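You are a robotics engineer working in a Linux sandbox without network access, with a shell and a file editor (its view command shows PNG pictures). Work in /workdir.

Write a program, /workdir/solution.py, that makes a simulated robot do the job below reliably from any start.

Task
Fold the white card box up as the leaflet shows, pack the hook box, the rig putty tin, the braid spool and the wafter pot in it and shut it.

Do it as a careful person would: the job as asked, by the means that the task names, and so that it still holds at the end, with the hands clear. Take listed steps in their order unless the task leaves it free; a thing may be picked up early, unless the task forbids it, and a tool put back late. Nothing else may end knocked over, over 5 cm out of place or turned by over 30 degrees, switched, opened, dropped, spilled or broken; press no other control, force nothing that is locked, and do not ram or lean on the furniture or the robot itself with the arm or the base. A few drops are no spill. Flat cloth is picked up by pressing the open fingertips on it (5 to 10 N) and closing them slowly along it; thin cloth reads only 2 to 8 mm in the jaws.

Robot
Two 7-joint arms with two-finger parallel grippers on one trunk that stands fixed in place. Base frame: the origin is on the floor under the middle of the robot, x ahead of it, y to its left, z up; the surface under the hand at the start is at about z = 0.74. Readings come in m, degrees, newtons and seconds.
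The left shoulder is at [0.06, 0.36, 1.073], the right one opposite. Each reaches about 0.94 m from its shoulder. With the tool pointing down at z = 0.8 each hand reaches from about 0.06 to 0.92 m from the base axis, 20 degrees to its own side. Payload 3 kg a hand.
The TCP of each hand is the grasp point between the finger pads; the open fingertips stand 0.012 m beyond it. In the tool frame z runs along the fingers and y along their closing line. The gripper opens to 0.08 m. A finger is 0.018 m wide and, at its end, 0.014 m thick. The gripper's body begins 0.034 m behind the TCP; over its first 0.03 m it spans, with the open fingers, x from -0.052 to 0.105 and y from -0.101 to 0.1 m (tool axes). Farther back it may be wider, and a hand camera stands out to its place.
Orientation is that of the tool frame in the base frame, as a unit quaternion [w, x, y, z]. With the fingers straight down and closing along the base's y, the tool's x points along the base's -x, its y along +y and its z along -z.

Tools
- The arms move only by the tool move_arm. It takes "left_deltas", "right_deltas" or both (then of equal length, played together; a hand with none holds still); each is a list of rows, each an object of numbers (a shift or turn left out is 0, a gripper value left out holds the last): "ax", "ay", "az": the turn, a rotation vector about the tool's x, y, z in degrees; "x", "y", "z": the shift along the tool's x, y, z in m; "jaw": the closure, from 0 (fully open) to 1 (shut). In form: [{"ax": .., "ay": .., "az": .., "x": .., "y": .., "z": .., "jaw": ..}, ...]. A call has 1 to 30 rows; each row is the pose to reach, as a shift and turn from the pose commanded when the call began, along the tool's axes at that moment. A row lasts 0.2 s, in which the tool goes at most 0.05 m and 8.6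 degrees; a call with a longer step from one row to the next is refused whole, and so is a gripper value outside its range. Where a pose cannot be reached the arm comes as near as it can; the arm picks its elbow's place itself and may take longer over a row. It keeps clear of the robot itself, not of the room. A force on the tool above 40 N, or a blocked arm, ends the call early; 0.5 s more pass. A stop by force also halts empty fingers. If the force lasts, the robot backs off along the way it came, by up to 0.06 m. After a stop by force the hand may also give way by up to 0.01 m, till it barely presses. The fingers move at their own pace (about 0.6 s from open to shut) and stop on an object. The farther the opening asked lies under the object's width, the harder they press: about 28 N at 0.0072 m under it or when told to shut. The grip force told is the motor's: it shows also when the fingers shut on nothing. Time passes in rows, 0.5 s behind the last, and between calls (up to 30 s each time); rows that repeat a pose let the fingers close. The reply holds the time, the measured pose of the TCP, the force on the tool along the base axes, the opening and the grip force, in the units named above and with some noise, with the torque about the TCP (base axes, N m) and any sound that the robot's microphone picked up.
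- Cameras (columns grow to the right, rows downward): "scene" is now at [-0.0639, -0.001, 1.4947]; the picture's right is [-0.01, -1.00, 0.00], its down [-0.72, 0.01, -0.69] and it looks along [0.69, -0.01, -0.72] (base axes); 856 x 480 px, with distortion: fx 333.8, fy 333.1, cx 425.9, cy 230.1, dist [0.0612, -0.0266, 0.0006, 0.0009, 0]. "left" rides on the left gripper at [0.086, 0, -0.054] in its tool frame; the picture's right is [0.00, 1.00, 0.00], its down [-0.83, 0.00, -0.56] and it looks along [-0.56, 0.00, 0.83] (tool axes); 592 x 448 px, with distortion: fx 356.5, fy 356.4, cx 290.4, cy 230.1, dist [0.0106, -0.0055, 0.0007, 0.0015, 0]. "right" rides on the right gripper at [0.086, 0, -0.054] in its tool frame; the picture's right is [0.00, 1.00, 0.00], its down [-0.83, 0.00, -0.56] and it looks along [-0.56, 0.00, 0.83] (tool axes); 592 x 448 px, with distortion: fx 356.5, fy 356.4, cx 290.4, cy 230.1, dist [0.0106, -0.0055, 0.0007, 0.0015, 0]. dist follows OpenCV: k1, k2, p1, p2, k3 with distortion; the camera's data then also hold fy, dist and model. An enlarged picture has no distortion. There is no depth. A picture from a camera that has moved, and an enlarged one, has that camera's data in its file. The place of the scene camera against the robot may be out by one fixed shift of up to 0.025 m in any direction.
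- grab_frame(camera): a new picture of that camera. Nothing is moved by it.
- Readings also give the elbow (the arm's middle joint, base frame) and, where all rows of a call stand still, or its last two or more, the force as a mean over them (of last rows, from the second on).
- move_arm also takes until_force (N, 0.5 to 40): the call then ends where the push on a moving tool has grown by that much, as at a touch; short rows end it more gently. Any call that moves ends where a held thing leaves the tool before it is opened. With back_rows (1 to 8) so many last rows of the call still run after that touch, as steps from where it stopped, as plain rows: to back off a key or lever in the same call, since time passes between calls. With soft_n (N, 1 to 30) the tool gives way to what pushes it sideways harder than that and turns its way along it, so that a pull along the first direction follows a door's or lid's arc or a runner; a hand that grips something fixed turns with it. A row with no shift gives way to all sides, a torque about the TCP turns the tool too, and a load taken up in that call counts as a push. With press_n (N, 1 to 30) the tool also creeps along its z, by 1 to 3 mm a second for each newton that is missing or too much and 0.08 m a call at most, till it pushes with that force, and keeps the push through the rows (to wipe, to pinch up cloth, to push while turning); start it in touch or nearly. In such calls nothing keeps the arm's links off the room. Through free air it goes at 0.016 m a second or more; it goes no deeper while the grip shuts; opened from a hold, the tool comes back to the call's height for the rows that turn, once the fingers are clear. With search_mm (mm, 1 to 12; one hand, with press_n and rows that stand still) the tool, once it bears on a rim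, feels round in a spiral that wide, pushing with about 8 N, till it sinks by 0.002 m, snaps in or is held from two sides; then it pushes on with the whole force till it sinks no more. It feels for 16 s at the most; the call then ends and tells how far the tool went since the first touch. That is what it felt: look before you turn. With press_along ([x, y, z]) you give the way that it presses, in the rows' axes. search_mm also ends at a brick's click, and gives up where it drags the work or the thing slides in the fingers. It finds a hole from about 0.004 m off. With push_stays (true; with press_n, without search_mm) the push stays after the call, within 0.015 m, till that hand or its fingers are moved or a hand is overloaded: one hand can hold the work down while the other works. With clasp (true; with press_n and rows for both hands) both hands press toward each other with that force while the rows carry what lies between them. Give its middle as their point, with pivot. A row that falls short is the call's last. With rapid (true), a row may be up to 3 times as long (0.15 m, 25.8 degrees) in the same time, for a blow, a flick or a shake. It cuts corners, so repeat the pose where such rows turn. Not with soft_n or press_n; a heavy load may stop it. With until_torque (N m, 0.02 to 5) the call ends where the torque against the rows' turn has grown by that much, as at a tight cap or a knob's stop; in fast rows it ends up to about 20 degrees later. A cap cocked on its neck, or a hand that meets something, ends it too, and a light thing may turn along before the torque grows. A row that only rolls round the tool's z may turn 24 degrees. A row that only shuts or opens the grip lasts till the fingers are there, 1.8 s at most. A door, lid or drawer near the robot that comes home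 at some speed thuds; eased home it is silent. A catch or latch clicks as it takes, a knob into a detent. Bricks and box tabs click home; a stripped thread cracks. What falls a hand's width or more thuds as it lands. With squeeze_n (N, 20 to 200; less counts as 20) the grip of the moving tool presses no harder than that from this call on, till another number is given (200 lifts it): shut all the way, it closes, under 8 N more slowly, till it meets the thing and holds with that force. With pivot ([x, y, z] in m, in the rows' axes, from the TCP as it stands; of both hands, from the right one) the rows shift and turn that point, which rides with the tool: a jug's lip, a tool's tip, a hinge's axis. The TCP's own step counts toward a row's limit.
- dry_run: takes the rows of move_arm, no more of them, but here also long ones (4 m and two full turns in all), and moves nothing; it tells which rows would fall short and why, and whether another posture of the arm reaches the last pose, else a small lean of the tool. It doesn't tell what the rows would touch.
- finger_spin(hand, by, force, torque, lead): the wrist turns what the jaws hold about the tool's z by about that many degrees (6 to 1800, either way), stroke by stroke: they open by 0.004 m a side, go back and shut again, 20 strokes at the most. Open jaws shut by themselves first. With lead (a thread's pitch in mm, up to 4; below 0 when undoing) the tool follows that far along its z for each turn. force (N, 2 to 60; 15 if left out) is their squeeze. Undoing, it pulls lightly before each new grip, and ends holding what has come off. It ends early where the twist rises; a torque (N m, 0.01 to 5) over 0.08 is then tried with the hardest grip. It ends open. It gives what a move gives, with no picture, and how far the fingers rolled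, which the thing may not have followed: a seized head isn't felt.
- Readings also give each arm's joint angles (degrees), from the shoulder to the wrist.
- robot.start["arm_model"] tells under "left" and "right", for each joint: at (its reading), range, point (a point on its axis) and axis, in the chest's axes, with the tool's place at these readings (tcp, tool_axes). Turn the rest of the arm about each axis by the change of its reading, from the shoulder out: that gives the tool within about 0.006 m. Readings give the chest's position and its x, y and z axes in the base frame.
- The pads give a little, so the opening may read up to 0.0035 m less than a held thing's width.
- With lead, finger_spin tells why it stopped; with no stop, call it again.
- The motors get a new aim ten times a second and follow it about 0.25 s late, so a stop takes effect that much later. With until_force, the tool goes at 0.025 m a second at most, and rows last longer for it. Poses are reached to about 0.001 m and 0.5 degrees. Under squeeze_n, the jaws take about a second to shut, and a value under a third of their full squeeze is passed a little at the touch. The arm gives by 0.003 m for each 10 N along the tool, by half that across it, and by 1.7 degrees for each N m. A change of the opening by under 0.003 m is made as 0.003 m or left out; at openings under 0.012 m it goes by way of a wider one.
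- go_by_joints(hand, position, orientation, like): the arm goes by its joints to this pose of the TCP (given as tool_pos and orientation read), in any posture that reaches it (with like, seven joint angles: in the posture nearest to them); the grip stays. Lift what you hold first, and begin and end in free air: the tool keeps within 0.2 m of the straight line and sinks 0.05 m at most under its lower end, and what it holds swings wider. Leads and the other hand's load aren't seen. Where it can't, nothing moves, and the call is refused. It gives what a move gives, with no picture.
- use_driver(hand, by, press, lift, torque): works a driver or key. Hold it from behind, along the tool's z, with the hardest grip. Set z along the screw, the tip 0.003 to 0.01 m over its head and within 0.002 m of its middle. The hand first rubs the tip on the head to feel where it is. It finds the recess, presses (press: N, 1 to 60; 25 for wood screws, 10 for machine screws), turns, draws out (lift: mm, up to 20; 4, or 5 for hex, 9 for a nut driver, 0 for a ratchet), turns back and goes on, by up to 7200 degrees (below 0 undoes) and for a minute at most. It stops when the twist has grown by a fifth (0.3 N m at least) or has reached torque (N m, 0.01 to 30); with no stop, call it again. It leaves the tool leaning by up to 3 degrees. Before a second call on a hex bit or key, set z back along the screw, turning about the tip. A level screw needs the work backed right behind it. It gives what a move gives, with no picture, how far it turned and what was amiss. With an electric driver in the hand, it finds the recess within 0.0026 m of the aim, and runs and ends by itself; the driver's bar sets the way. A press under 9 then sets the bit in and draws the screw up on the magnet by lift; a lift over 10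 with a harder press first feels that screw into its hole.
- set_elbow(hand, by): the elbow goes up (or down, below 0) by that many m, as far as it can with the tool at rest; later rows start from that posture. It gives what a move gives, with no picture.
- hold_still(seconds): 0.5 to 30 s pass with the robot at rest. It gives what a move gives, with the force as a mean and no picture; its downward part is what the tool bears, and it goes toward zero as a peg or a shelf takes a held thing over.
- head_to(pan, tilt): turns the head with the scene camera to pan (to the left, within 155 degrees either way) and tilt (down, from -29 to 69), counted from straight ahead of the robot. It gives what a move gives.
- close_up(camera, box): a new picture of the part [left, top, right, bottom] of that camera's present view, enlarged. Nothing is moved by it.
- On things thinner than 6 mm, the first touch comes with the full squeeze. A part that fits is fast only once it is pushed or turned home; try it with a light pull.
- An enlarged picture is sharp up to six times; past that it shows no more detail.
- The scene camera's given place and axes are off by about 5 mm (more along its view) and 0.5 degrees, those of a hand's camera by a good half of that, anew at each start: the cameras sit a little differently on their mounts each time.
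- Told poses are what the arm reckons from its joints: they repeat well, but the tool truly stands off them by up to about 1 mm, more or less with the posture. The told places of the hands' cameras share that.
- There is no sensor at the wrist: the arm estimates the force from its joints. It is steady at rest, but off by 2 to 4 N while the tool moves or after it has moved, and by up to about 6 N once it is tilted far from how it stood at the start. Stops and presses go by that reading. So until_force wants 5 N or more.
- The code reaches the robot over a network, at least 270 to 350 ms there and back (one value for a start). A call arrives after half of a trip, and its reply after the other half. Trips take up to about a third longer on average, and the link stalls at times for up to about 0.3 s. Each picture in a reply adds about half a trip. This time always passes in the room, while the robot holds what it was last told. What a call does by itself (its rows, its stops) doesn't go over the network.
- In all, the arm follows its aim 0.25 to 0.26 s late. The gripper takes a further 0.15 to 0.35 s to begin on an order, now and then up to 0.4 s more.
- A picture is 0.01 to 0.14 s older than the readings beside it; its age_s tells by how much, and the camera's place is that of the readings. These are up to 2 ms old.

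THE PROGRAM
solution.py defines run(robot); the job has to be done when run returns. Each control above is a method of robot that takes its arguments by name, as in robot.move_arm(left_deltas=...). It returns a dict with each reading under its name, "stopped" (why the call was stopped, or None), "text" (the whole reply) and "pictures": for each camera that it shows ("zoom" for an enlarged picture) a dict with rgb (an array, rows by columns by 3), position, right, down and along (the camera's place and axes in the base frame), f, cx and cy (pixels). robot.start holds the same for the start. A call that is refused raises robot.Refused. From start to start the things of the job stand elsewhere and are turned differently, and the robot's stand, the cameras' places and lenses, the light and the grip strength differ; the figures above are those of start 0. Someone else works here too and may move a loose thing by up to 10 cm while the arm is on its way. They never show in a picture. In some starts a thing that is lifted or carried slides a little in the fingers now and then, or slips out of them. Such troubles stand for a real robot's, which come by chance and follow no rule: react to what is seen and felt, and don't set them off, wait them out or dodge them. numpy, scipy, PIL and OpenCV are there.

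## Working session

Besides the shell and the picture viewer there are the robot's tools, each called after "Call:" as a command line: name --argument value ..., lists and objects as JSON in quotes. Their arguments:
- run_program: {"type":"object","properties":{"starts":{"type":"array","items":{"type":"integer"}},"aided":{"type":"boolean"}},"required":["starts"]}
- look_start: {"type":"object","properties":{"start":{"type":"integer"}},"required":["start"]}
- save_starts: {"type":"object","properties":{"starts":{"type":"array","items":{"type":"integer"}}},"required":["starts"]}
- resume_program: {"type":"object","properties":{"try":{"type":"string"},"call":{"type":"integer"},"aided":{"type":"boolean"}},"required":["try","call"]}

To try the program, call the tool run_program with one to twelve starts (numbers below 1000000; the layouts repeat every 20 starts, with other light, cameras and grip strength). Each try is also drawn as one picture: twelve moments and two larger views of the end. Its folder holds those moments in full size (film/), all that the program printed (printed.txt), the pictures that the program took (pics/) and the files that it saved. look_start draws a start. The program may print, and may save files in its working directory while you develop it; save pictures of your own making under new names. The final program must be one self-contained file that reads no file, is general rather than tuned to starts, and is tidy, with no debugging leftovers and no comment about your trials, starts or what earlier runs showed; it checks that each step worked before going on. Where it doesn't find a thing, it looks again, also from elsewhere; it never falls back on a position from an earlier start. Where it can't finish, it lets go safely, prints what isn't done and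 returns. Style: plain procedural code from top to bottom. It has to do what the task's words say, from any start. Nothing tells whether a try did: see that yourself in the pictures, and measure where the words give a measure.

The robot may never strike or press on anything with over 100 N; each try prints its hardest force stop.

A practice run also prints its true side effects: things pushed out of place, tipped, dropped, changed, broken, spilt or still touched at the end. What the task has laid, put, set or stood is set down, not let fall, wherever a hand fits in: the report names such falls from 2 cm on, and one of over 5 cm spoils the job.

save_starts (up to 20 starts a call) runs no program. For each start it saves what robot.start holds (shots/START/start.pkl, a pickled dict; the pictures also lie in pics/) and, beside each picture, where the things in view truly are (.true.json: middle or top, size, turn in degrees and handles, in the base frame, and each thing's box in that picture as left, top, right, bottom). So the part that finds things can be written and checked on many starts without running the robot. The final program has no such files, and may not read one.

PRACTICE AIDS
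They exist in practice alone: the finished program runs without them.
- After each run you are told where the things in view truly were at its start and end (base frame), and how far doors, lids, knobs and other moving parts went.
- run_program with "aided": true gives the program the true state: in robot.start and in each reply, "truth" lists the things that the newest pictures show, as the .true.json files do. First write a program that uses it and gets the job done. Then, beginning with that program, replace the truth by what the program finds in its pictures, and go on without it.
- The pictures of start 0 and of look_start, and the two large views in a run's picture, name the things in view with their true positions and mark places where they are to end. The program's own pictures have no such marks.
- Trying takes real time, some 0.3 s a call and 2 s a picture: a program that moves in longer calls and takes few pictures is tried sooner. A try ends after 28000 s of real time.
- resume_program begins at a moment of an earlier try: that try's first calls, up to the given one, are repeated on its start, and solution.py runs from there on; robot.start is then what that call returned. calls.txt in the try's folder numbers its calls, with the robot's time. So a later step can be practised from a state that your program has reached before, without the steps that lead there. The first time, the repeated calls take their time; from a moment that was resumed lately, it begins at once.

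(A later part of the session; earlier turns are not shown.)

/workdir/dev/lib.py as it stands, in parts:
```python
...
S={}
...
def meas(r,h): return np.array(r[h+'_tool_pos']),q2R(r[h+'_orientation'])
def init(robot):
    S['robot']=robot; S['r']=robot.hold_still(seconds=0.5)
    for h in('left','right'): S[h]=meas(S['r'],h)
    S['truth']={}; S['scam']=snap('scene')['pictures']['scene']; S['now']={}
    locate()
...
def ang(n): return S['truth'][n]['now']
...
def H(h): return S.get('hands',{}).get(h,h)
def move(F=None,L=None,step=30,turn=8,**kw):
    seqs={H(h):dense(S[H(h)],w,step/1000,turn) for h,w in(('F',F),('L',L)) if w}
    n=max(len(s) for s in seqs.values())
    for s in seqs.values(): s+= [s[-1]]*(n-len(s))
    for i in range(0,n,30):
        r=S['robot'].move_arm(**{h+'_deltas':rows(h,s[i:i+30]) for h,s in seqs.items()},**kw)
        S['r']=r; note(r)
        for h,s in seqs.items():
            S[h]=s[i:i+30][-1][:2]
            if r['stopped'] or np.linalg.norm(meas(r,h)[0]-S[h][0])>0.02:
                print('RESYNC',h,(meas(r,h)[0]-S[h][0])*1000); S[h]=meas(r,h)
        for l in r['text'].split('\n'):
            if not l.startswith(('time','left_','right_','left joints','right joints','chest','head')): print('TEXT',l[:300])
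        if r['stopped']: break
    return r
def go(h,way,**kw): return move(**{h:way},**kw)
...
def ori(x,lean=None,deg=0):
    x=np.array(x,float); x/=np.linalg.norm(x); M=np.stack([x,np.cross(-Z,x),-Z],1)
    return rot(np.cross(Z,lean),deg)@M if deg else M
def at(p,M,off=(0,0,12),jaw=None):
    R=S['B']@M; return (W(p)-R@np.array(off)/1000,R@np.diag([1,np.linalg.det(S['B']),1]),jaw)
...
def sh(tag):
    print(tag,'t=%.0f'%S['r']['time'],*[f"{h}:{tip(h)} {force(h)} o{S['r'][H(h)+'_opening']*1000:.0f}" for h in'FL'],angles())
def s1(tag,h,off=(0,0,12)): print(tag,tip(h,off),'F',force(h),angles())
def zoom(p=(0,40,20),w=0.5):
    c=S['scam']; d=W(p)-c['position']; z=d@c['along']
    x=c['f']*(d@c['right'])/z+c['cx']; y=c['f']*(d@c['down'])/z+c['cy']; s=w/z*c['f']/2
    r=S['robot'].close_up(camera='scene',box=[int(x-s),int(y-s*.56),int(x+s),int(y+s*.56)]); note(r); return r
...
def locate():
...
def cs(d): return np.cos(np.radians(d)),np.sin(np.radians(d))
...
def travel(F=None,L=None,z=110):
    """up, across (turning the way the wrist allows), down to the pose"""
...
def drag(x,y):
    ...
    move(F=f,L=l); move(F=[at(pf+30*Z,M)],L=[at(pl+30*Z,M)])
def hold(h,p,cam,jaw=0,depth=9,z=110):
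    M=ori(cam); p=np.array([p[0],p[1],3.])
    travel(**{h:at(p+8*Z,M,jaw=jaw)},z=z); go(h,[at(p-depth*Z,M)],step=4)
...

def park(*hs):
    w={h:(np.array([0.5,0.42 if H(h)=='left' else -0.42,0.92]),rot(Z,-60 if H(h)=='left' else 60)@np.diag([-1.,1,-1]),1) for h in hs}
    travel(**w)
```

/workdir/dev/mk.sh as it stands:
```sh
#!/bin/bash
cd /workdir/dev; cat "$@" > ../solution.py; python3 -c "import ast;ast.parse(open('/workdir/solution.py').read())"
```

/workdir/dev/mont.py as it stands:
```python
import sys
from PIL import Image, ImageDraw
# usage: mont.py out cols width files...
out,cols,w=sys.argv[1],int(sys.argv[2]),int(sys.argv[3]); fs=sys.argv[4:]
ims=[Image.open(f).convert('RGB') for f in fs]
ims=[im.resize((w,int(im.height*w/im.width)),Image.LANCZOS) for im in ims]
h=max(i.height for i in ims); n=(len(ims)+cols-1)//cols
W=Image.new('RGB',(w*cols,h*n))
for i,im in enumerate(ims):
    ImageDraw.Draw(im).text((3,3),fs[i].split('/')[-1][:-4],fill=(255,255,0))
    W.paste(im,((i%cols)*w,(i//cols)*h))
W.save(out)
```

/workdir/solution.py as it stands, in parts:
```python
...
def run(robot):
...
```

```bash
cd /workdir; python3 - <<'EOF'
s=open('dev/lib.py').read()
i=s.index('def hold(h'); j=s.index('def park(')
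new='''def low(M,e=None,half=13.3):
    """the lowest corner of the fingertips, on the face that looks against e"""
    x=-8.6*np.sign(M[2,0]) if abs(M[2,0])>0.01 else 0
    return np.array([x,0 if e is None else -half*np.sign(M[:,1]@e),12])
def hold(h,p,cam,jaw=0,depth=9,z=110,lean=0):
    M=ori(cam,cam,lean); p=np.array([p[0],p[1],3.]); off=low(M)
    travel(**{h:at(p+8*Z,M,off,jaw=jaw)},z=z); go(h,[at(p-depth*Z,M,off)],step=4)
def lift(h,d=25):
    p,R=S[H(h)]; go(h,[(p+Z*d/1000,R)])
def outer(e,cam,lean=15):
    M=ori(cam,cam,lean); return M,low(M,e)
def crack(h,hp,e,L,cam,top=45,pre=8,lean=15,z=110):
    M,off=outer(e,cam,lean); hp=np.array([hp[0],hp[1],0.]); zb=-0.3
    travel(**{h:at(hp+e*(L+7)+8*Z,M,off,1)},z=z)
    go(h,[at(hp+e*(L+6)+zb*Z,M,off),at(hp+e*(L-pre)+zb*Z,M,off)],step=3); s1(' in',h,off)
    way=[]
    for th in np.arange(3,top+1,3):
        c,s=cs(th); way.append(at(hp+e*(L*c-pre+th*0.05)+(L*s+zb)*Z,M,off))
    go(h,way,step=2); s1(' top',h,off)
    go(h,[at(hp+e*(L*c-pre)+(L*s-6)*Z,M,off),at(hp+e*(L+10)+4*Z,M,off)],step=3); s1(' rel',h,off)
def bend_pt(hp,e,L,th,d=7):
    c,s=cs(th); hp=np.array([hp[0],hp[1],1.5])
    if th<90: return hp+e*(L*c+1.5*s)+Z*max(L*s-1.5*c-d,0.5)
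    return hp+e*((L-d)*c+1.5*s)+Z*((L-d)*s-1.5*c)
def bend(h,hp,e,L,cam,a,b,lean=15):
    M,off=outer(e,cam,lean)
    go(h,[at(bend_pt(hp,e,L,th),M,off) for th in np.linspace(a,b,int(abs(b-a)/5)+2)],step=5); s1(' bend %.0f'%b,h,off)

'''
s=s[:i]+new+s[j:]
s=s.replace("""                print('RESYNC',h,(meas(r,h)[0]-S[h][0])*1000); S[h]=meas(r,h)
""","""                print('RESYNC',h,(meas(r,h)[0]-S[h][0])*1000,r['stopped'],[l[:250] for l in r['text'].split('\\n') if 'reach' in l]); S[h]=meas(r,h); raise Stop
""")
s=s.replace("S={}\n","S={}\nclass Stop(Exception): pass\ndef run(robot):\n    try: main(robot)\n    except Stop: zoom(); sh('STOP')\n",1)
open('dev/lib.py','w').write(s)
EOF
cat > dev/e12.py <<'EOF'

def main(robot):
    init(robot)
    drag(0.60,0.04); park('F','L'); zoom(); locate()
    hold('L',(-35,70),-U,depth=11); sh('hold')
    crack('F',(96.5,-10),U,53,-V)
    M,off=outer(U,-V); hp=(96.5,-75)
    go('F',[at((160,-75,4),M,off)]); a=15
    for b in(90,120,140,155,170,185):
        bend('F',hp,U,53,-V,a,b); a=b*0.6-30; bend('F',hp,U,53,-V,b,a)
    robot.hold_still(seconds=20); zoom(); sh(''); locate()
    # reverse bend from inside
    M,off=outer(-U,-V)
    go('F',[at((140,-75,70),M,off),at((70,-75,70),M,off),at((70,-75,40),M,off)])
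    for th in (70,50,30):
        c,s=cs(th)
        go('F',[at((96.5+45*c,-75,1.5+45*s),M,off)],step=5); s1('back %d'%th,'F',off)
        go('F',[at((70,-75,40),M,off)],step=5); s1('  rel','F',off)
EOF
dev/mk.sh lib.py e12.py
```

```text
(no output)
```

Call:
run_program --starts '[0]' --aided true

```text
start 0: the program ran to its end; ended at 151 s after 44 calls; force stops 0; side effects: dp box is still touched; dp box back is still touched; picture: runs/017_start0/film.png
truly, at the start (base frame, m): white card box middle [0.614, 0.031, 0.741], turned 167.0 degrees; hook box middle [0.766, -0.426, 0.749], turned 150.0 degrees; white card box inside top [0.614, 0.029, 0.743], turned 167.0 degrees; rig putty tin middle [0.815, -0.316, 0.749], turned 7.0 degrees; braid spool middle [0.492, 0.287, 0.749], turned -140.0 degrees; wafter pot middle [0.818, 0.241, 0.753], turned 23.0 degrees; white card box right front ear middle [0.521, 0.173, 0.741], turned to -0.0 degrees (shut 90.0, open 0.0); white card box right side middle [0.494, 0.059, 0.741], turned to 0.0 degrees (shut 90.0, open 0.0); white card box wall top middle [0.648, 0.175, 0.741], turned to -0.0 degrees (shut 90.0, open 0.0); white card box front wall middle [0.641, 0.146, 0.741], turned to -0.0 degrees (shut 90.0, open 0.0); white card box inner wall middle [0.655, 0.204, 0.741], turned to -0.0 degrees (shut 90.0, open 0.0); white card box left lid wing middle [0.67, -0.223, 0.741], turned to 0.0 degrees (shut 90.0, open 0.0); white card box lid middle [0.561, -0.194, 0.741], turned to 0.0 degrees (shut 90.0, open 0.0); white card box lid flap middle [0.536, -0.3, 0.741], turned to 0.0 degrees (shut 90.0, open 0.0); white card box left back ear middle [0.707, -0.112, 0.741], turned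 to 0.0 degrees (shut 90.0, open 0.0); white card box back wall middle [0.587, -0.084, 0.741], turned to -0.0 degrees (shut 90.0, open 0.0)
truly, at the end (base frame, m): white card box middle [0.612, 0.039, 0.741], turned 175.0 degrees; hook box middle [0.766, -0.426, 0.749], turned 150.0 degrees; white card box inside top [0.612, 0.037, 0.743], turned 175.0 degrees; rig putty tin middle [0.815, -0.316, 0.749], turned 7.0 degrees; braid spool middle [0.492, 0.287, 0.749], turned -140.0 degrees; wafter pot middle [0.818, 0.241, 0.753], turned 23.0 degrees; white card box back wall middle [0.602, -0.079, 0.741], turned to -0.0 degrees (shut 90.0, open 0.0); white card box front wall middle [0.622, 0.157, 0.742], turned to -0.0 degrees (shut 90.0, open 0.0); white card box right front ear middle [0.5, 0.167, 0.744], turned to 0.0 degrees (shut 90.0, open 0.0); white card box left back ear middle [0.724, -0.089, 0.742], turned to 0.0 degrees (shut 90.0, open 0.0); white card box right side middle [0.489, 0.05, 0.744], turned to 6.0 degrees (shut 90.0, open 0.0); white card box wall top middle [0.625, 0.187, 0.742], turned to -0.0 degrees (shut 90.0, open 0.0); white card box left side middle [0.735, 0.028, 0.742], turned to 0.0 degrees (shut 90.0, open 0.0); white card box inner wall middle [0.627, 0.216, 0.742], turned to 0.0 degrees (shut 90.0, open 0.0); white card box right back ear middle [0.479, -0.067, 0.744], turned to 0.0 degrees (shut 90.0, open 0.0); white card box lid middle [0.592, -0.191, 0.741], turned to 0.0 degrees (shut 90.0, open 0.0)
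truly, parts that move: white card box right front ear turns from 90 (shut) to 0 (open) degrees: -0 at the start, -0 to -0 on the way, 0 at the end; white card box right side turns from 90 (shut) to 0 (open) degrees: 0 at the start, 0 to 6 on the way, 6 at the end; white card box wall top turns from 90 (shut) to 0 (open) degrees: -0 at the start, -0 to -0 on the way, -0 at the end; white card box front wall turns from 90 (shut) to 0 (open) degrees: -0 at the start, -0 to -0 on the way, -0 at the end; white card box inner wall turns from 90 (shut) to 0 (open) degrees: -0 at the start, -0 to -0 on the way, 0 at the end; white card box left lid wing turns from 90 (shut) to 0 (open) degrees: 0 at the start, 0 to 0 on the way, 0 at the end; white card box lid turns from 90 (shut) to 0 (open) degrees: 0 at the start, 0 to 0 on the way, 0 at the end; white card box lid flap turns from 90 (shut) to 0 (open) degrees: 0 at the start, 0 to 0 on the way, 0 at the end
moved [-7.7  1.9] yaw 4.8
hold t=28 F:[ 140.1 -371.3  168.2] [1.3 0.6 0. ] o0 L:[-36.   69.6   3.2] [ 6.2  6.6 21.2] o80 
 in [145.9  -9.9   0.4] F [10.1 -0.6  5.9] 
 top [128.1 -10.2  37.6] F [0.3 1.4 0. ] rs=6.0
 rel [159.8  -9.2   4.7] F [0.5 0.6 0.1] rs=6.0
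 bend 90 [ 98.  -74.2  47.6] F [ 1.3  1.6 -0.8] rs=6.0
 bend 24 [145.1 -74.7  14.9] F [0.6 0.7 0.2] rs=6.0
 bend 120 [ 74.9 -75.   42. ] F [0.9 1.2 0.4] rs=6.0
 bend 42 [137.5 -74.7  29.1] F [ 0.4  1.1 -0.1] rs=6.0
 bend 140 [ 62.4 -74.6  32. ] F [-0.6 -0.1 -0.3] rs=6.0
 bend 54 [129.1 -74.2  36.4] F [ 0.2  0.2 -0.1] rs=6.0
 bend 155 [ 55.7 -74.9  22.4] F [0.6 1.3 0.8] rs=6.0
 bend 63 [121.6 -74.9  41.5] F [ 0.  -0.4 -0.6] rs=6.0
 bend 170 [ 52.  -74.6  11.4] F [-0.1  0.6 -0.5] rs=6.0
 bend 72 [114.1 -74.2  45.3] F [-0.3 -0.  -0.5] rs=6.0
 bend 185 [ 50.5 -74.3   2.6] F [ 3.  -1.   9.9] rs=6.0
 bend 81 [105.9 -74.5  47.3] F [-0.7  1.1 -0.8] rs=6.0
 t=108 F:[119.1 -66.2  49.5] [-0.7  1.1 -0.8] o0 L:[-38.6  69.1   3. ] [-2.1  1.7 18.3] o80 rs=6.0
moved [-4.1 -1.4] yaw 0.3
back 70 [111.6 -75.5  44.3] F [-0.9  0.5 -0.2] rs=6.0
  rel [ 69.7 -75.   40.6] F [ 1.   0.4 -0.6] rs=6.0
back 50 [125.6 -74.6  36.5] F [ 0.7  0.2 -1. ] rs=6.0
  rel [ 70.1 -75.   39.9] F [ 1.   1.  -0.2] rs=6.0
back 30 [135.5 -75.   24.2] F [-0.4  1.   0.2] rs=6.0
  rel [ 70.4 -74.6  40.4] F [ 0.4  0.2 -1.5] rs=6.0
```

```bash
cd /workdir; python3 - <<'EOF'
s=open('dev/lib.py').read()
i=s.index('def crack(h'); j=s.index('def bend_pt(')
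new='''def bite(h,hp,e,L,cam,a,b,pre=8,lean=15,dth=6):
    M,off=outer(e,cam,lean); hp=np.array([hp[0],hp[1],0.]); zb=-0.5; c0,s0=cs(a)
    way=[at(hp+e*(L+6)+zb*Z,M,off),at(hp+e*(L*c0)+zb*Z,M,off),at(hp+e*(L*c0-pre)+zb*Z,M,off)]
    way.insert(1,way[0])
    for th in np.linspace(a,b,int(round((b-a)/dth))+1)[1:]:
        c,s=cs(th); way.append(at(hp+e*(L*c-pre+th*0.05)+(L*(s-s0)+zb)*Z,M,off))
    way+=[at(hp+e*(L*c)+(L*(s-s0)-5)*Z,M,off),at(hp+e*(L+8)+3*Z,M,off)]
    go(h,way,step=12); s1(' bite',h,off)
def crack(h,hp,e,L,cam,pre=8,lean=15,z=110):
    M,off=outer(e,cam,lean)
    travel(**{h:at(np.array([hp[0],hp[1],6])+e*(L+7),M,off,1)},z=z)
    bite(h,hp,e,L,cam,0,30,pre,lean); bite(h,hp,e,L,cam,6,54,pre,lean)
'''
s=s[:i]+new+s[j:]
open('dev/lib.py','w').write(s)
EOF
dev/mk.sh lib.py e12.py
```

```text
(no output)
```

Call:
run_program --starts '[0]' --aided true

```text
start 0: the program ran to its end; ended at 143 s after 43 calls; force stops 0; side effects: dp box is still touched; dp box back is still touched; picture: runs/018_start0/film.png
truly, at the start (base frame, m): white card box middle [0.614, 0.031, 0.741], turned 167.0 degrees; hook box middle [0.766, -0.426, 0.749], turned 150.0 degrees; white card box inside top [0.614, 0.029, 0.743], turned 167.0 degrees; rig putty tin middle [0.815, -0.316, 0.749], turned 7.0 degrees; braid spool middle [0.492, 0.287, 0.749], turned -140.0 degrees; wafter pot middle [0.818, 0.241, 0.753], turned 23.0 degrees; white card box right front ear middle [0.521, 0.173, 0.741], turned to -0.0 degrees (shut 90.0, open 0.0); white card box right side middle [0.494, 0.059, 0.741], turned to 0.0 degrees (shut 90.0, open 0.0); white card box wall top middle [0.648, 0.175, 0.741], turned to -0.0 degrees (shut 90.0, open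 0.0); white card box front wall middle [0.641, 0.146, 0.741], turned to -0.0 degrees (shut 90.0, open 0.0); white card box inner wall middle [0.655, 0.204, 0.741], turned to -0.0 degrees (shut 90.0, open 0.0); white card box left lid wing middle [0.67, -0.223, 0.741], turned to 0.0 degrees (shut 90.0, open 0.0); white card box lid middle [0.561, -0.194, 0.741], turned to 0.0 degrees (shut 90.0, open 0.0); white card box lid flap middle [0.536, -0.3, 0.741], turned to 0.0 degrees (shut 90.0, open 0.0); white card box left back ear middle [0.707, -0.112, 0.741], turned to 0.0 degrees (shut 90.0, open 0.0); white card box back wall middle [0.587, -0.084, 0.741], turned to -0.0 degrees (shut 90.0, open 0.0)
truly, at the end (base frame, m): white card box middle [0.612, 0.039, 0.741], turned 175.0 degrees; hook box middle [0.766, -0.426, 0.749], turned 150.0 degrees; white card box inside top [0.611, 0.037, 0.743], turned 175.0 degrees; rig putty tin middle [0.815, -0.316, 0.749], turned 7.0 degrees; braid spool middle [0.492, 0.287, 0.749], turned -140.0 degrees; wafter pot middle [0.818, 0.241, 0.753], turned 23.0 degrees; white card box back wall middle [0.601, -0.079, 0.741], turned to -0.0 degrees (shut 90.0, open 0.0); white card box right front ear middle [0.502, 0.167, 0.751], turned to 0.0 degrees (shut 90.0, open 0.0); white card box front wall middle [0.622, 0.157, 0.742], turned to -0.0 degrees (shut 90.0, open 0.0); white card box left back ear middle [0.724, -0.089, 0.742], turned to 0.0 degrees (shut 90.0, open 0.0); white card box right side middle [0.491, 0.05, 0.751], turned to 21.4 degrees (shut 90.0, open 0.0); white card box wall top middle [0.625, 0.187, 0.742], turned to -0.0 degrees (shut 90.0, open 0.0); white card box left side middle [0.734, 0.028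, 0.742], turned to 0.0 degrees (shut 90.0, open 0.0); white card box inner wall middle [0.628, 0.216, 0.742], turned to 0.0 degrees (shut 90.0, open 0.0); white card box right back ear middle [0.48, -0.067, 0.751], turned to 0.0 degrees (shut 90.0, open 0.0); white card box lid middle [0.591, -0.191, 0.741], turned to 0.0 degrees (shut 90.0, open 0.0)
truly, parts that move: white card box right front ear turns from 90 (shut) to 0 (open) degrees: -0 at the start, -0 to -0 on the way, 0 at the end; white card box right side turns from 90 (shut) to 0 (open) degrees: 0 at the start, 0 to 21.5 on the way, 21.4 at the end; white card box wall top turns from 90 (shut) to 0 (open) degrees: -0 at the start, -0 to -0 on the way, -0 at the end; white card box front wall turns from 90 (shut) to 0 (open) degrees: -0 at the start, -0 to -0 on the way, -0 at the end; white card box inner wall turns from 90 (shut) to 0 (open) degrees: -0 at the start, -0 to -0 on the way, 0 at the end; white card box left lid wing turns from 90 (shut) to 0 (open) degrees: 0 at the start, 0 to 0 on the way, 0 at the end; white card box lid turns from 90 (shut) to 0 (open) degrees: 0 at the start, 0 to 0 on the way, 0 at the end; white card box lid flap turns from 90 (shut) to 0 (open) degrees: 0 at the start, 0 to 0 on the way, 0 at the end
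moved [-7.9  1.7] yaw 4.9
hold t=28 F:[ 141.4 -370.8  168.4] [-0.6  0.   0.3] o0 L:[-35.9  69.7   3.1] [ 5.6  6.6 21.4] o80 
 bite [158.   -9.9   3.4] F [ 0.   0.7 -0.7] rs=5.9
 bite [158.1 -10.4   3. ] F [-0.3  1.5 -0.4] rs=21.5
 bend 90 [ 98.6 -74.6  47.2] F [-0.3  1.   0.5] rs=21.5
 bend 24 [145.7 -75.1  15.1] F [ 1.   0.3 -0.2] rs=21.5
 bend 120 [ 75.  -74.8  42.5] F [ 0.5  1.  -0.9] rs=21.5
 bend 42 [137.8 -75.1  29.1] F [-0.2  0.9 -0.7] rs=21.5
 bend 140 [ 62.7 -74.7  32. ] F [ 1.5  0.4 -0.1] rs=21.5
 bend 54 [128.7 -74.7  36.9] F [-0.5  1.4  0.1] rs=21.4
 bend 155 [ 56.5 -74.5  22.3] F [-0.2 -0.   0.4] rs=21.4
 bend 63 [122.1 -74.9  41.4] F [ 0.5 -0.6  0.3] rs=21.4
 bend 170 [ 52.  -74.8  11.7] F [ 0.1  1.7 -0.1] rs=21.4
 bend 72 [114.8 -74.5  44.8] F [ 0.8  2.1 -0.4] rs=21.4
 bend 185 [ 50.6 -74.4   2.8] F [ 1.3 -0.2  7. ] rs=21.4
 bend 81 [106.5 -75.2  46.9] F [0.7 1.5 0.8] rs=21.4
 t=101 F:[119.8 -67.   49.1] [0.7 1.5 0.8] o0 L:[-38.5  69.2   3.2] [-1.8  1.5 19.3] o80 rs=21.4
moved [-3.9 -1.1] yaw 0.3
back 70 [112.2 -74.6  43.7] F [-0.1  1.2 -0.9] rs=21.4
  rel [ 70.4 -74.7  40. ] F [0.7 1.  0.7] rs=21.4
back 50 [125.6 -74.6  36.2] F [-0.8  2.   0.2] rs=21.4
  rel [ 70.7 -74.3  40.3] F [ 1.1  0.4 -0.2] rs=21.4
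back 30 [135.6 -74.7  24.5] F [-0.2 -0.  -0.9] rs=21.4
  rel [ 70.5 -75.2  40.9] F [ 1.4  1.6 -1.1] rs=21.4
```

```bash
cd /workdir; python3 - <<'EOF'
s=open('dev/lib.py').read()
i=s.index('def bend_pt('); j=s.index('def bend(h')
new='''def bend_pt(hp,e,L,th):
    c,s=cs(th); r=L-8-5*min(th/45,1)
    return np.array([hp[0],hp[1],1.5])+e*(r*c+1.5*s)+Z*(r*s-1.5*c*(th>90))
'''
s=s[:i]+new+s[j:]
open('dev/lib.py','w').write(s)
EOF
sed -i 's/; a=15$/; a=0/' dev/e12.py; dev/mk.sh lib.py e12.py
```

```text
(no output)
```

Call:
run_program --starts '[0]' --aided true

```text
start 0: the program ran to its end; ended at 146 s after 43 calls; force stops 0; side effects: dp box is still touched; dp box back is still touched; picture: runs/019_start0/film.png
truly, at the start (base frame, m): white card box middle [0.614, 0.031, 0.741], turned 167.0 degrees; hook box middle [0.766, -0.426, 0.749], turned 150.0 degrees; white card box inside top [0.614, 0.029, 0.743], turned 167.0 degrees; rig putty tin middle [0.815, -0.316, 0.749], turned 7.0 degrees; braid spool middle [0.492, 0.287, 0.749], turned -140.0 degrees; wafter pot middle [0.818, 0.241, 0.753], turned 23.0 degrees; white card box right front ear middle [0.521, 0.173, 0.741], turned to -0.0 degrees (shut 90.0, open 0.0); white card box right side middle [0.494, 0.059, 0.741], turned to 0.0 degrees (shut 90.0, open 0.0); white card box wall top middle [0.648, 0.175, 0.741], turned to -0.0 degrees (shut 90.0, open 0.0); white card box front wall middle [0.641, 0.146, 0.741], turned to -0.0 degrees (shut 90.0, open 0.0); white card box inner wall middle [0.655, 0.204, 0.741], turned to -0.0 degrees (shut 90.0, open 0.0); white card box left lid wing middle [0.67, -0.223, 0.741], turned to 0.0 degrees (shut 90.0, open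 0.0); white card box lid middle [0.561, -0.194, 0.741], turned to 0.0 degrees (shut 90.0, open 0.0); white card box lid flap middle [0.536, -0.3, 0.741], turned to 0.0 degrees (shut 90.0, open 0.0); white card box left back ear middle [0.707, -0.112, 0.741], turned to 0.0 degrees (shut 90.0, open 0.0); white card box back wall middle [0.587, -0.084, 0.741], turned to -0.0 degrees (shut 90.0, open 0.0)
truly, at the end (base frame, m): white card box middle [0.601, 0.043, 0.741], turned 178.0 degrees; hook box middle [0.766, -0.426, 0.749], turned 150.0 degrees; white card box inside top [0.601, 0.041, 0.743], turned 178.0 degrees; rig putty tin middle [0.815, -0.316, 0.749], turned 7.0 degrees; braid spool middle [0.492, 0.287, 0.749], turned -140.0 degrees; wafter pot middle [0.818, 0.241, 0.753], turned 23.0 degrees; white card box back wall middle [0.597, -0.075, 0.741], turned to -0.0 degrees (shut 90.0, open 0.0); white card box front wall middle [0.605, 0.161, 0.742], turned to 0.8 degrees (shut 90.0, open 0.0); white card box right front ear middle [0.49, 0.16, 0.766], turned to -29.7 degrees (shut 90.0, open 0.0); white card box right side middle [0.501, 0.046, 0.768], turned to 81.4 degrees (shut 90.0, open 0.0); white card box left back ear middle [0.72, -0.078, 0.742], turned to 0.0 degrees (shut 90.0, open 0.0); white card box wall top middle [0.606, 0.191, 0.742], turned to -0.0 degrees (shut 90.0, open 0.0); white card box left side middle [0.724, 0.039, 0.742], turned to 1.3 degrees (shut 90.0, open 0.0); white card box inner wall middle [0.607, 0.22, 0.743], turned to -0.0 degrees (shut 90.0, open 0.0); white card box right back ear middle [0.482, -0.066, 0.765], turned to -32.4 degrees (shut 90.0, open 0.0); white card box lid middle [0.594, -0.188, 0.741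], turned to 0.0 degrees (shut 90.0, open 0.0)
truly, parts that move: white card box right front ear turns from 90 (shut) to 0 (open) degrees: -0 at the start, -77.7 to -0 on the way, -29.7 at the end; white card box right side turns from 90 (shut) to 0 (open) degrees: 0 at the start, 0 to 161.1 on the way, 81.4 at the end; white card box wall top turns from 90 (shut) to 0 (open) degrees: -0 at the start, -0 to -0 on the way, -0 at the end; white card box front wall turns from 90 (shut) to 0 (open) degrees: -0 at the start, -0 to 0.8 on the way, 0.8 at the end; white card box inner wall turns from 90 (shut) to 0 (open) degrees: -0 at the start, -0 to -0 on the way, -0 at the end; white card box left lid wing turns from 90 (shut) to 0 (open) degrees: 0 at the start, 0 to 0 on the way, 0 at the end; white card box lid turns from 90 (shut) to 0 (open) degrees: 0 at the start, 0 to 2.7 on the way, 0 at the end; white card box lid flap turns from 90 (shut) to 0 (open) degrees: 0 at the start, 0 to 0 on the way, 0 at the end
moved [-8.   1.9] yaw 5.1
hold t=28 F:[ 142.  -370.5  168.2] [0.1 0.1 1. ] o0 L:[-35.6  69.5   3.2] [ 5.9  4.8 20.9] o80 
 bite [157.4  -9.6   3. ] F [ 0.5  0.5 -0.3] rs=6.0
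 bite [157.2 -10.1   3.6] F [ 0.   1.  -0.6] rs=21.0
 bend 90 [ 98.8 -74.8  42.5] F [5.1 1.7 1. ] rs=83.3
 bend 24 [135.2 -74.7  19.1] F [-0.5  0.7 -0.2] rs=37.8
 bend 120 [ 77.3 -74.6  39.6] F [3.2 2.  4.4] rs=111.4
 bend 42 [127.1 -75.1  28.8] F [-0.3  0.7 -1. ] rs=56.7
 bend 140 [ 65.7 -75.1  30.8] F [0.4 0.8 4.6] rs=133.1
 bend 54 [121.2 -75.   33.8] F [-0.6  0.7  0.1] rs=68.3
 bend 155 [ 60.8 -74.6  25. ] F [ 5.3 -0.  11.3] rbe=-10.7 rfe=-10.7 rs=140.6
 bend 63 [116.3 -74.3  36.9] F [0.6 1.2 0.7] rbe=-2.3 rfe=-2.3 rs=76.4
 bend 170 [ 57.1 -74.5  19.4] F [ 7.2 -1.8 19.7] rbe=-28.8 rfe=-28.9 rs=148.0
 bend 72 [110.2 -74.6  39.5] F [-1.   0.1 -0.6] rbe=-21.2 rfe=-21.2 rs=83.5
 bend 185 [ 54.6 -74.9  11.7] F [ 5.8 -1.1 26.6] rbe=-77.6 rfe=-77.7 rs=161.1
 bend 81 [104.7 -74.6  41.1] F [-0.2  0.3  0.4] rbe=-38.8 rfe=-38.7 rs=90.6
 t=103 F:[117.9 -66.3  43.3] [-0.2  0.3  0.4] o0 L:[-38.8  69.1   3.1] [-1.8  1.2 18.2] o80 rbe=-38.7 rfe=-38.7 rs=90.5
moved [-4.8 -0.7] yaw 0.4
back 70 [108.9 -74.9  45.3] F [-7.6  2.8  0.3] ls=0.7 rbe=-37.7 rfe=-37.2 rs=78.0
  rel [ 69.7 -74.9  40.6] F [-0.2  1.4 -0.6] ls=0.7 rbe=-37.5 rfe=-37.1 rs=82.4
back 50 [118.3 -74.9  41.2] F [-15.    1.1   6. ] bw=-0.8 fw=0.5 ls=1.4 lid=0.7 rbe=-36.0 rfe=-32.1 rs=72.0
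  rel [ 70.4 -74.3  40.1] F [0.4 1.4 0.2] fw=0.5 ls=1.4 rbe=-35.2 rfe=-31.7 rs=82.0
back 30 [126.4 -73.6  31.9] F [-17.    8.    9.5] bw=-3.5 fw=0.8 ls=1.3 lid=2.7 rbe=-31.5 rfe=-18.3 rs=70.7
  rel [ 70.2 -75.1  40.3] F [0.6 1.4 0.4] fw=0.8 ls=1.3 rbe=-32.4 rfe=-29.7 rs=81.4
```

```bash
cd /workdir; cat >> dev/lib.py <<'EOF'
def name(su,what):
    """truth name of the part on the side su (+1 = toward the robot)"""
    return ('right ' if su*np.linalg.det(S['B'])*SIGN>0 else 'left ')+what
SIGN=1
def side(su,peak=148):
    e=U*su
    hold('L',(-35*su,70),-e,depth=11,lean=0 if su>0 else -8)
    crack('F',(96.5*su,-10),e,53,-V)
    M,off=outer(e,-V); hp=(92.5*su,-75)
    go('F',[at((160*su,-75,4),M,off)])
    bend('F',hp,e,53,-V,0,peak-7); return hp
def ear(h,su,sv,sa,peak=145,z=28,r=40):
    M=ori(V*sv); hp=np.array([su*(96.5+(z+10)/np.tan(np.radians(sa))),sv*88.2,z])
    def pt(th,gap=0):
        c,s=cs(th); d=V*sv*c-U*su*s; n=U*su*c+V*sv*s
        return at(hp+d*r+n*(1.5+gap+8.6*abs(n@M[:,0])+13.3*abs(n@M[:,1])),M,jaw=1)
    travel(**{h:pt(0,14)},z=80)
    go(h,[pt(t) for t in np.linspace(0,peak,16)],step=10); s1('ear',h)
    go(h,[pt(t) for t in np.linspace(peak,60,6)],step=15); lift(h,45); s1(' rel',h)
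EOF
cat > dev/e13.py <<'EOF'

def main(robot):
    init(robot)
    drag(0.60,0.04); park('F','L'); zoom(); locate(); print(name(1,'side'))
    hp=side(1); bend('F',hp,U,53,-V,141,50)
    bend('F',hp,U,53,-V,50,141); bend('F',hp,U,53,-V,141,50)
    bend('F',hp,U,53,-V,50,141); robot.hold_still(seconds=25); bend('F',hp,U,53,-V,141,50)
    park('F','L'); zoom(); locate()
    hp=side(-1); bend('F',hp,-U,53,-V,141,50)
    park('F','L'); zoom(); locate(); sh('sides')
    hold('L',(0,230),V,depth=7)
    for su in(1,-1): ear('F',su,-1,ang(name(su,'side')))
    park('F','L'); zoom(); locate(); sh('front ears')
    hold('F',(0,-180),-V,depth=7)
    for su in(1,-1): ear('L',su,1,ang(name(su,'side')))
    park('F','L'); zoom(); locate(); sh('back ears')
EOF
dev/mk.sh lib.py e13.py
```

```text
(no output)
```

Call:
run_program --starts '[0]' --aided true

```text
start 0: the program ran to its end; ended at 36 s after 21 calls; force stops 1, the hardest at 40 N; side effects: dp box is still touched; dp box back is still touched; picture: runs/020_start0/film.png
truly, at the start (base frame, m): white card box middle [0.614, 0.031, 0.741], turned 167.0 degrees; hook box middle [0.766, -0.426, 0.749], turned 150.0 degrees; white card box inside top [0.614, 0.029, 0.743], turned 167.0 degrees; rig putty tin middle [0.815, -0.316, 0.749], turned 7.0 degrees; braid spool middle [0.492, 0.287, 0.749], turned -140.0 degrees; wafter pot middle [0.818, 0.241, 0.753], turned 23.0 degrees; white card box right front ear middle [0.521, 0.173, 0.741], turned to -0.0 degrees (shut 90.0, open 0.0); white card box right side middle [0.494, 0.059, 0.741], turned to 0.0 degrees (shut 90.0, open 0.0); white card box wall top middle [0.648, 0.175, 0.741], turned to -0.0 degrees (shut 90.0, open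 0.0); white card box front wall middle [0.641, 0.146, 0.741], turned to -0.0 degrees (shut 90.0, open 0.0); white card box inner wall middle [0.655, 0.204, 0.741], turned to -0.0 degrees (shut 90.0, open 0.0); white card box left lid wing middle [0.67, -0.223, 0.741], turned to 0.0 degrees (shut 90.0, open 0.0); white card box lid middle [0.561, -0.194, 0.741], turned to 0.0 degrees (shut 90.0, open 0.0); white card box lid flap middle [0.536, -0.3, 0.741], turned to 0.0 degrees (shut 90.0, open 0.0); white card box left back ear middle [0.707, -0.112, 0.741], turned to 0.0 degrees (shut 90.0, open 0.0); white card box back wall middle [0.587, -0.084, 0.741], turned to -0.0 degrees (shut 90.0, open 0.0)
truly, at the end (base frame, m): white card box middle [0.609, 0.039, 0.741], turned 175.0 degrees; hook box middle [0.766, -0.426, 0.749], turned 150.0 degrees; white card box inside top [0.609, 0.037, 0.743], turned 175.0 degrees; rig putty tin middle [0.815, -0.316, 0.749], turned 7.0 degrees; braid spool middle [0.492, 0.287, 0.749], turned -140.0 degrees; wafter pot middle [0.818, 0.241, 0.753], turned 23.0 degrees; white card box right side middle [0.487, 0.049, 0.742], turned to 0.0 degrees (shut 90.0, open 0.0); white card box back wall middle [0.599, -0.079, 0.741], turned to -0.0 degrees (shut 90.0, open 0.0); white card box left back ear middle [0.722, -0.089, 0.742], turned to 0.0 degrees (shut 90.0, open 0.0); white card box left side middle [0.732, 0.028, 0.742], turned to 0.0 degrees (shut 90.0, open 0.0); white card box right front ear middle [0.497, 0.166, 0.742], turned to 0.0 degrees (shut 90.0, open 0.0); white card box right back ear middle [0.477, -0.068, 0.742], turned to 0.0 degrees (shut 90.0, open 0.0); white card box lid middle [0.59, -0.192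, 0.741], turned to 0.0 degrees (shut 90.0, open 0.0); white card box left lid wing middle [0.702, -0.205, 0.742], turned to 0.0 degrees (shut 90.0, open 0.0); white card box front wall middle [0.62, 0.156, 0.742], turned to 0.0 degrees (shut 90.0, open 0.0); white card box left front ear middle [0.742, 0.145, 0.742], turned to 0.0 degrees (shut 90.0, open 0.0)
truly, parts that move: white card box right front ear turns from 90 (shut) to 0 (open) degrees: -0 at the start, -0 to -0 on the way, 0 at the end; white card box right side turns from 90 (shut) to 0 (open) degrees: 0 at the start, 0 to 0 on the way, 0 at the end; white card box wall top turns from 90 (shut) to 0 (open) degrees: -0 at the start, -0 to -0 on the way, -0 at the end; white card box front wall turns from 90 (shut) to 0 (open) degrees: -0 at the start, -0 to -0 on the way, 0 at the end; white card box inner wall turns from 90 (shut) to 0 (open) degrees: -0 at the start, -0 to -0 on the way, -0 at the end; white card box left lid wing turns from 90 (shut) to 0 (open) degrees: 0 at the start, 0 to 0 on the way, 0 at the end; white card box lid turns from 90 (shut) to 0 (open) degrees: 0 at the start, 0 to 0 on the way, 0 at the end; white card box lid flap turns from 90 (shut) to 0 (open) degrees: 0 at the start, 0 to 0 on the way, 0 at the end
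moved [-8.1  1.9] yaw 4.9
right side
RESYNC left [ 0.6 -0.3 -2.9] stopped in row 3 (left hand): the force on the tool passed its limit at 40 N (the readings are from after the stop); the commanded pose is now the measured one []
STOP t=35 F:[170.2  -1.5   2.3] [ 1.4  1.1 -1.2] o3 L:[-36.   69.5   3.3] [-1.4  1.3 -0.4] o80
```

```bash
cd /workdir; tail -7 runs/020_start0/calls.txt | cut -c1-400; sed -n 17,22p runs/019_start0/calls.txt | cut -c1-300; ls runs/020_start0/film runs/020_start0/pics; python3 dev/mont.py /tmp/m.png 2 700 $(ls runs/020_start0/film/* | tail -2)  $(ls runs/020_start0/pics/*zoom.png | tail -1)
```

```text
15 26.9 s move_arm
16 28.7 s move_arm
17 29.7 s move_arm
18 32.5 s move_arm
19 34.0 s move_arm
20 35.4 s move_arm
21 36.2 s close_up
17 28.8 s move_arm
18 32.3 s move_arm
19 33.9 s move_arm
20 38.0 s move_arm
21 42.2 s move_arm
22 43.7 s move_arm
runs/020_start0/film:
00_0s.png
01_2s.png
02_2s.png
03_8s.png
04_14s.png
05_14s.png
06_19s.png
07_19s.png
08_26s.png
09_33s.png
10_33s.png
11_36s.png

runs/020_start0/pics:
000_left.json
000_left.png
000_right.json
000_right.png
000_scene.json
000_scene.png
002_scene.json
002_scene.png
015_zoom.json
015_zoom.png
026_zoom.json
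026_zoom.png
```

View /tmp/m.png

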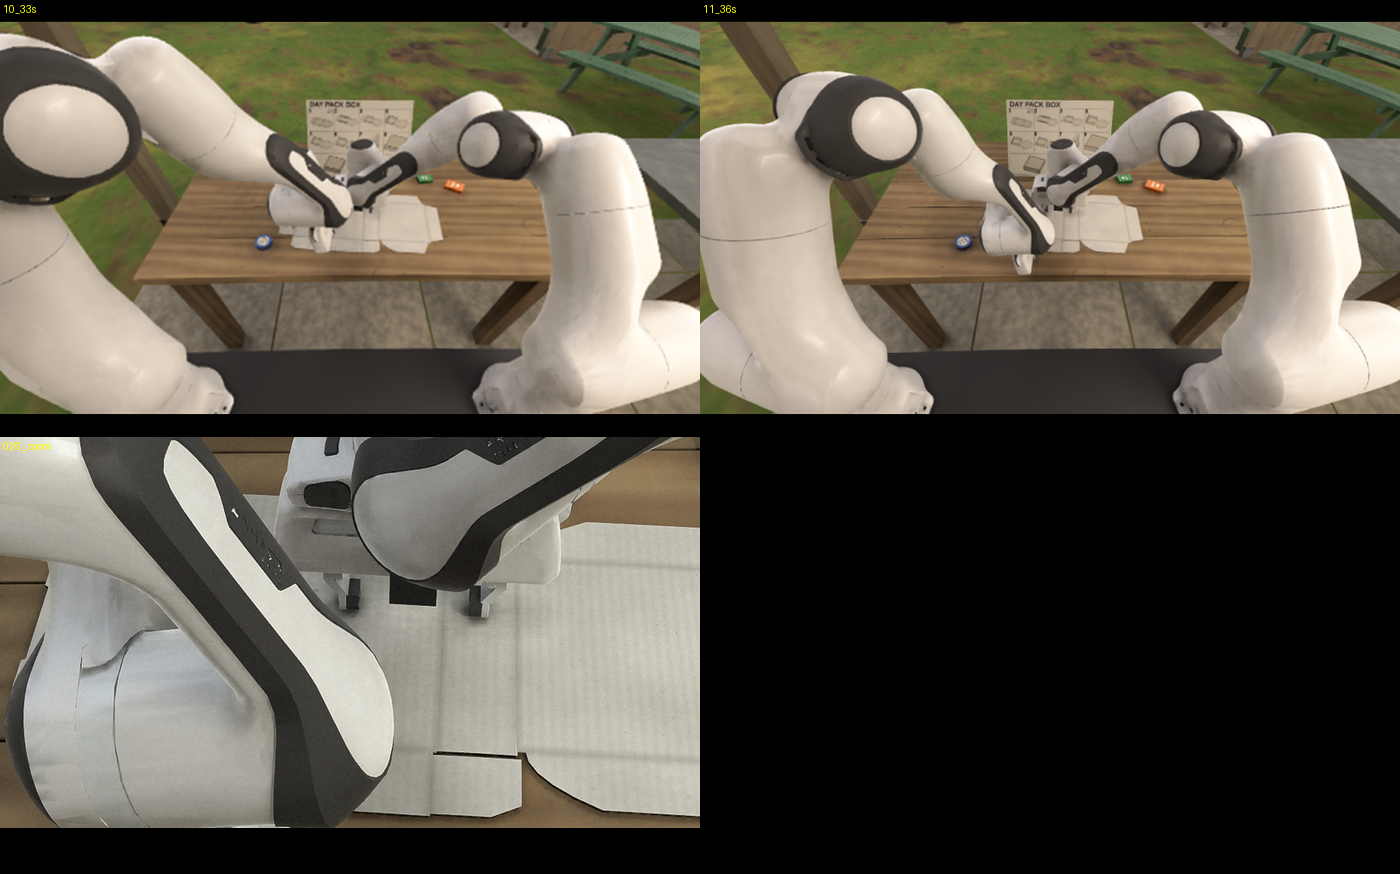

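```bash
cd /workdir; python3 - <<'EOF'
s=open('dev/lib.py').read()
s=s.replace("""    way.insert(1,way[0])
""","""    way=[at(hp+e*(L+6)+z*Z,M,off) for z in(3,1.8,0.9,0.2)]+way
""")
open('dev/lib.py','w').write(s)
EOF
dev/mk.sh lib.py e13.py
```

```text
(no output)
```

Call:
run_program --starts '[0]' --aided true

```text
start 0: the program ran to its end; ended at 40 s after 22 calls; force stops 1, the hardest at 42 N; side effects: dp box back is still touched; picture: runs/021_start0/film.png
truly, at the start (base frame, m): white card box middle [0.614, 0.031, 0.741], turned 167.0 degrees; hook box middle [0.766, -0.426, 0.749], turned 150.0 degrees; white card box inside top [0.614, 0.029, 0.743], turned 167.0 degrees; rig putty tin middle [0.815, -0.316, 0.749], turned 7.0 degrees; braid spool middle [0.492, 0.287, 0.749], turned -140.0 degrees; wafter pot middle [0.818, 0.241, 0.753], turned 23.0 degrees; white card box right front ear middle [0.521, 0.173, 0.741], turned to -0.0 degrees (shut 90.0, open 0.0); white card box right side middle [0.494, 0.059, 0.741], turned to 0.0 degrees (shut 90.0, open 0.0); white card box wall top middle [0.648, 0.175, 0.741], turned to -0.0 degrees (shut 90.0, open 0.0); white card box front wall middle [0.641, 0.146, 0.741], turned to -0.0 degrees (shut 90.0, open 0.0); white card box inner wall middle [0.655, 0.204, 0.741], turned to -0.0 degrees (shut 90.0, open 0.0); white card box left lid wing middle [0.67, -0.223, 0.741], turned to 0.0 degrees (shut 90.0, open 0.0); white card box lid middle [0.561, -0.194, 0.741], turned to 0.0 degrees (shut 90.0, open 0.0); white card box lid flap middle [0.536, -0.3, 0.741], turned to 0.0 degrees (shut 90.0, open 0.0); white card box left back ear middle [0.707, -0.112, 0.741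], turned to 0.0 degrees (shut 90.0, open 0.0); white card box back wall middle [0.587, -0.084, 0.741], turned to -0.0 degrees (shut 90.0, open 0.0)
truly, at the end (base frame, m): white card box middle [0.616, 0.037, 0.742], turned 174.0 degrees; hook box middle [0.766, -0.426, 0.749], turned 150.0 degrees; white card box inside top [0.616, 0.036, 0.743], turned 174.0 degrees; rig putty tin middle [0.815, -0.316, 0.749], turned 7.0 degrees; braid spool middle [0.492, 0.287, 0.749], turned -140.0 degrees; wafter pot middle [0.818, 0.241, 0.753], turned 23.0 degrees; white card box right side middle [0.494, 0.049, 0.744], turned to 5.4 degrees (shut 90.0, open 0.0); white card box back wall middle [0.605, -0.08, 0.741], turned to -0.0 degrees (shut 90.0, open 0.0); white card box left back ear middle [0.727, -0.091, 0.742], turned to 0.0 degrees (shut 90.0, open 0.0); white card box left side middle [0.739, 0.026, 0.742], turned to 0.0 degrees (shut 90.0, open 0.0); white card box right front ear middle [0.505, 0.166, 0.744], turned to 0.0 degrees (shut 90.0, open 0.0); white card box right back ear middle [0.483, -0.068, 0.744], turned to 0.0 degrees (shut 90.0, open 0.0); white card box lid middle [0.594, -0.193, 0.741], turned to 0.0 degrees (shut 90.0, open 0.0); white card box left lid wing middle [0.706, -0.207, 0.742], turned to 0.0 degrees (shut 90.0, open 0.0); white card box front wall middle [0.628, 0.155, 0.742], turned to 0.0 degrees (shut 90.0, open 0.0); white card box left front ear middle [0.75, 0.143, 0.742], turned to 0.0 degrees (shut 90.0, open 0.0)
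truly, parts that move: white card box right front ear turns from 90 (shut) to 0 (open) degrees: -0 at the start, -0 to -0 on the way, 0 at the end; white card box right side turns from 90 (shut) to 0 (open) degrees: 0 at the start, 0 to 5.9 on the way, 5.4 at the end; white card box wall top turns from 90 (shut) to 0 (open) degrees: -0 at the start, -0 to -0 on the way, -0 at the end; white card box front wall turns from 90 (shut) to 0 (open) degrees: -0 at the start, -0 to -0 on the way, 0 at the end; white card box inner wall turns from 90 (shut) to 0 (open) degrees: -0 at the start, -0 to -0 on the way, -0 at the end; white card box left lid wing turns from 90 (shut) to 0 (open) degrees: 0 at the start, 0 to 0 on the way, 0 at the end; white card box lid turns from 90 (shut) to 0 (open) degrees: 0 at the start, 0 to 0 on the way, 0 at the end; white card box lid flap turns from 90 (shut) to 0 (open) degrees: 0 at the start, 0 to 0 on the way, 0 at the end
moved [-7.9  1.7] yaw 4.9
right side
 bite [158.2  -9.9   4. ] F [0.4 0.9 0.5] rs=5.9
RESYNC left [12.4 -1.5 -1.8] stopped in row 9 (left hand): the force on the tool passed its limit at 42 N (the readings are from after the stop); the commanded pose is now the measured one []
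STOP t=39 F:[158.3  -1.3   3.4] [-0.2  1.4  0. ] o0 L:[-38.6  69.6   3.3] [1.2 0.6 2.4] o80 rs=5.4
```

```bash
cd /workdir; python3 - <<'EOF'
s=open('dev/lib.py').read()
i=s.index('def bite(h'); j=s.index('def crack(')
new='''def bite(h,hp,e,L,cam,a,b,pre=8,lean=15,dth=6):
    M,off=outer(e,cam,lean); hp=np.array([hp[0],hp[1],0.]); zb=-0.5 if a==0 else 1.5; c0,s0=cs(a)
    if a==0:
        way=[at(hp+e*(L+5)+z*Z,M,off) for z in(3,1.8,0.9,0.2,zb)]
        way+=[at(hp+e*(L-d)+zb*Z,M,off) for d in np.arange(-3.7,pre,1.3)]
    else: way=[at(hp+e*(L*c0-d)+zb*Z,M,off) for d in(-8,-4,0,pre/2)]
    way+=[at(hp+e*(L*c0-pre)+zb*Z,M,off)]
    for th in np.linspace(a,b,int(round((b-a)/dth))+1)[1:]:
        c,s=cs(th); way.append(at(hp+e*(L*c-pre+th*0.05)+(L*(s-s0)+zb)*Z,M,off))
    way+=[at(hp+e*(L*c)+(L*(s-s0)-5)*Z,M,off),at(hp+e*(L+8)+4*Z,M,off)]
    go(h,way,step=12); s1(' bite',h,off)
'''
s=s[:i]+new+s[j:]
open('dev/lib.py','w').write(s)
EOF
dev/mk.sh lib.py e13.py
```

```text
(no output)
```

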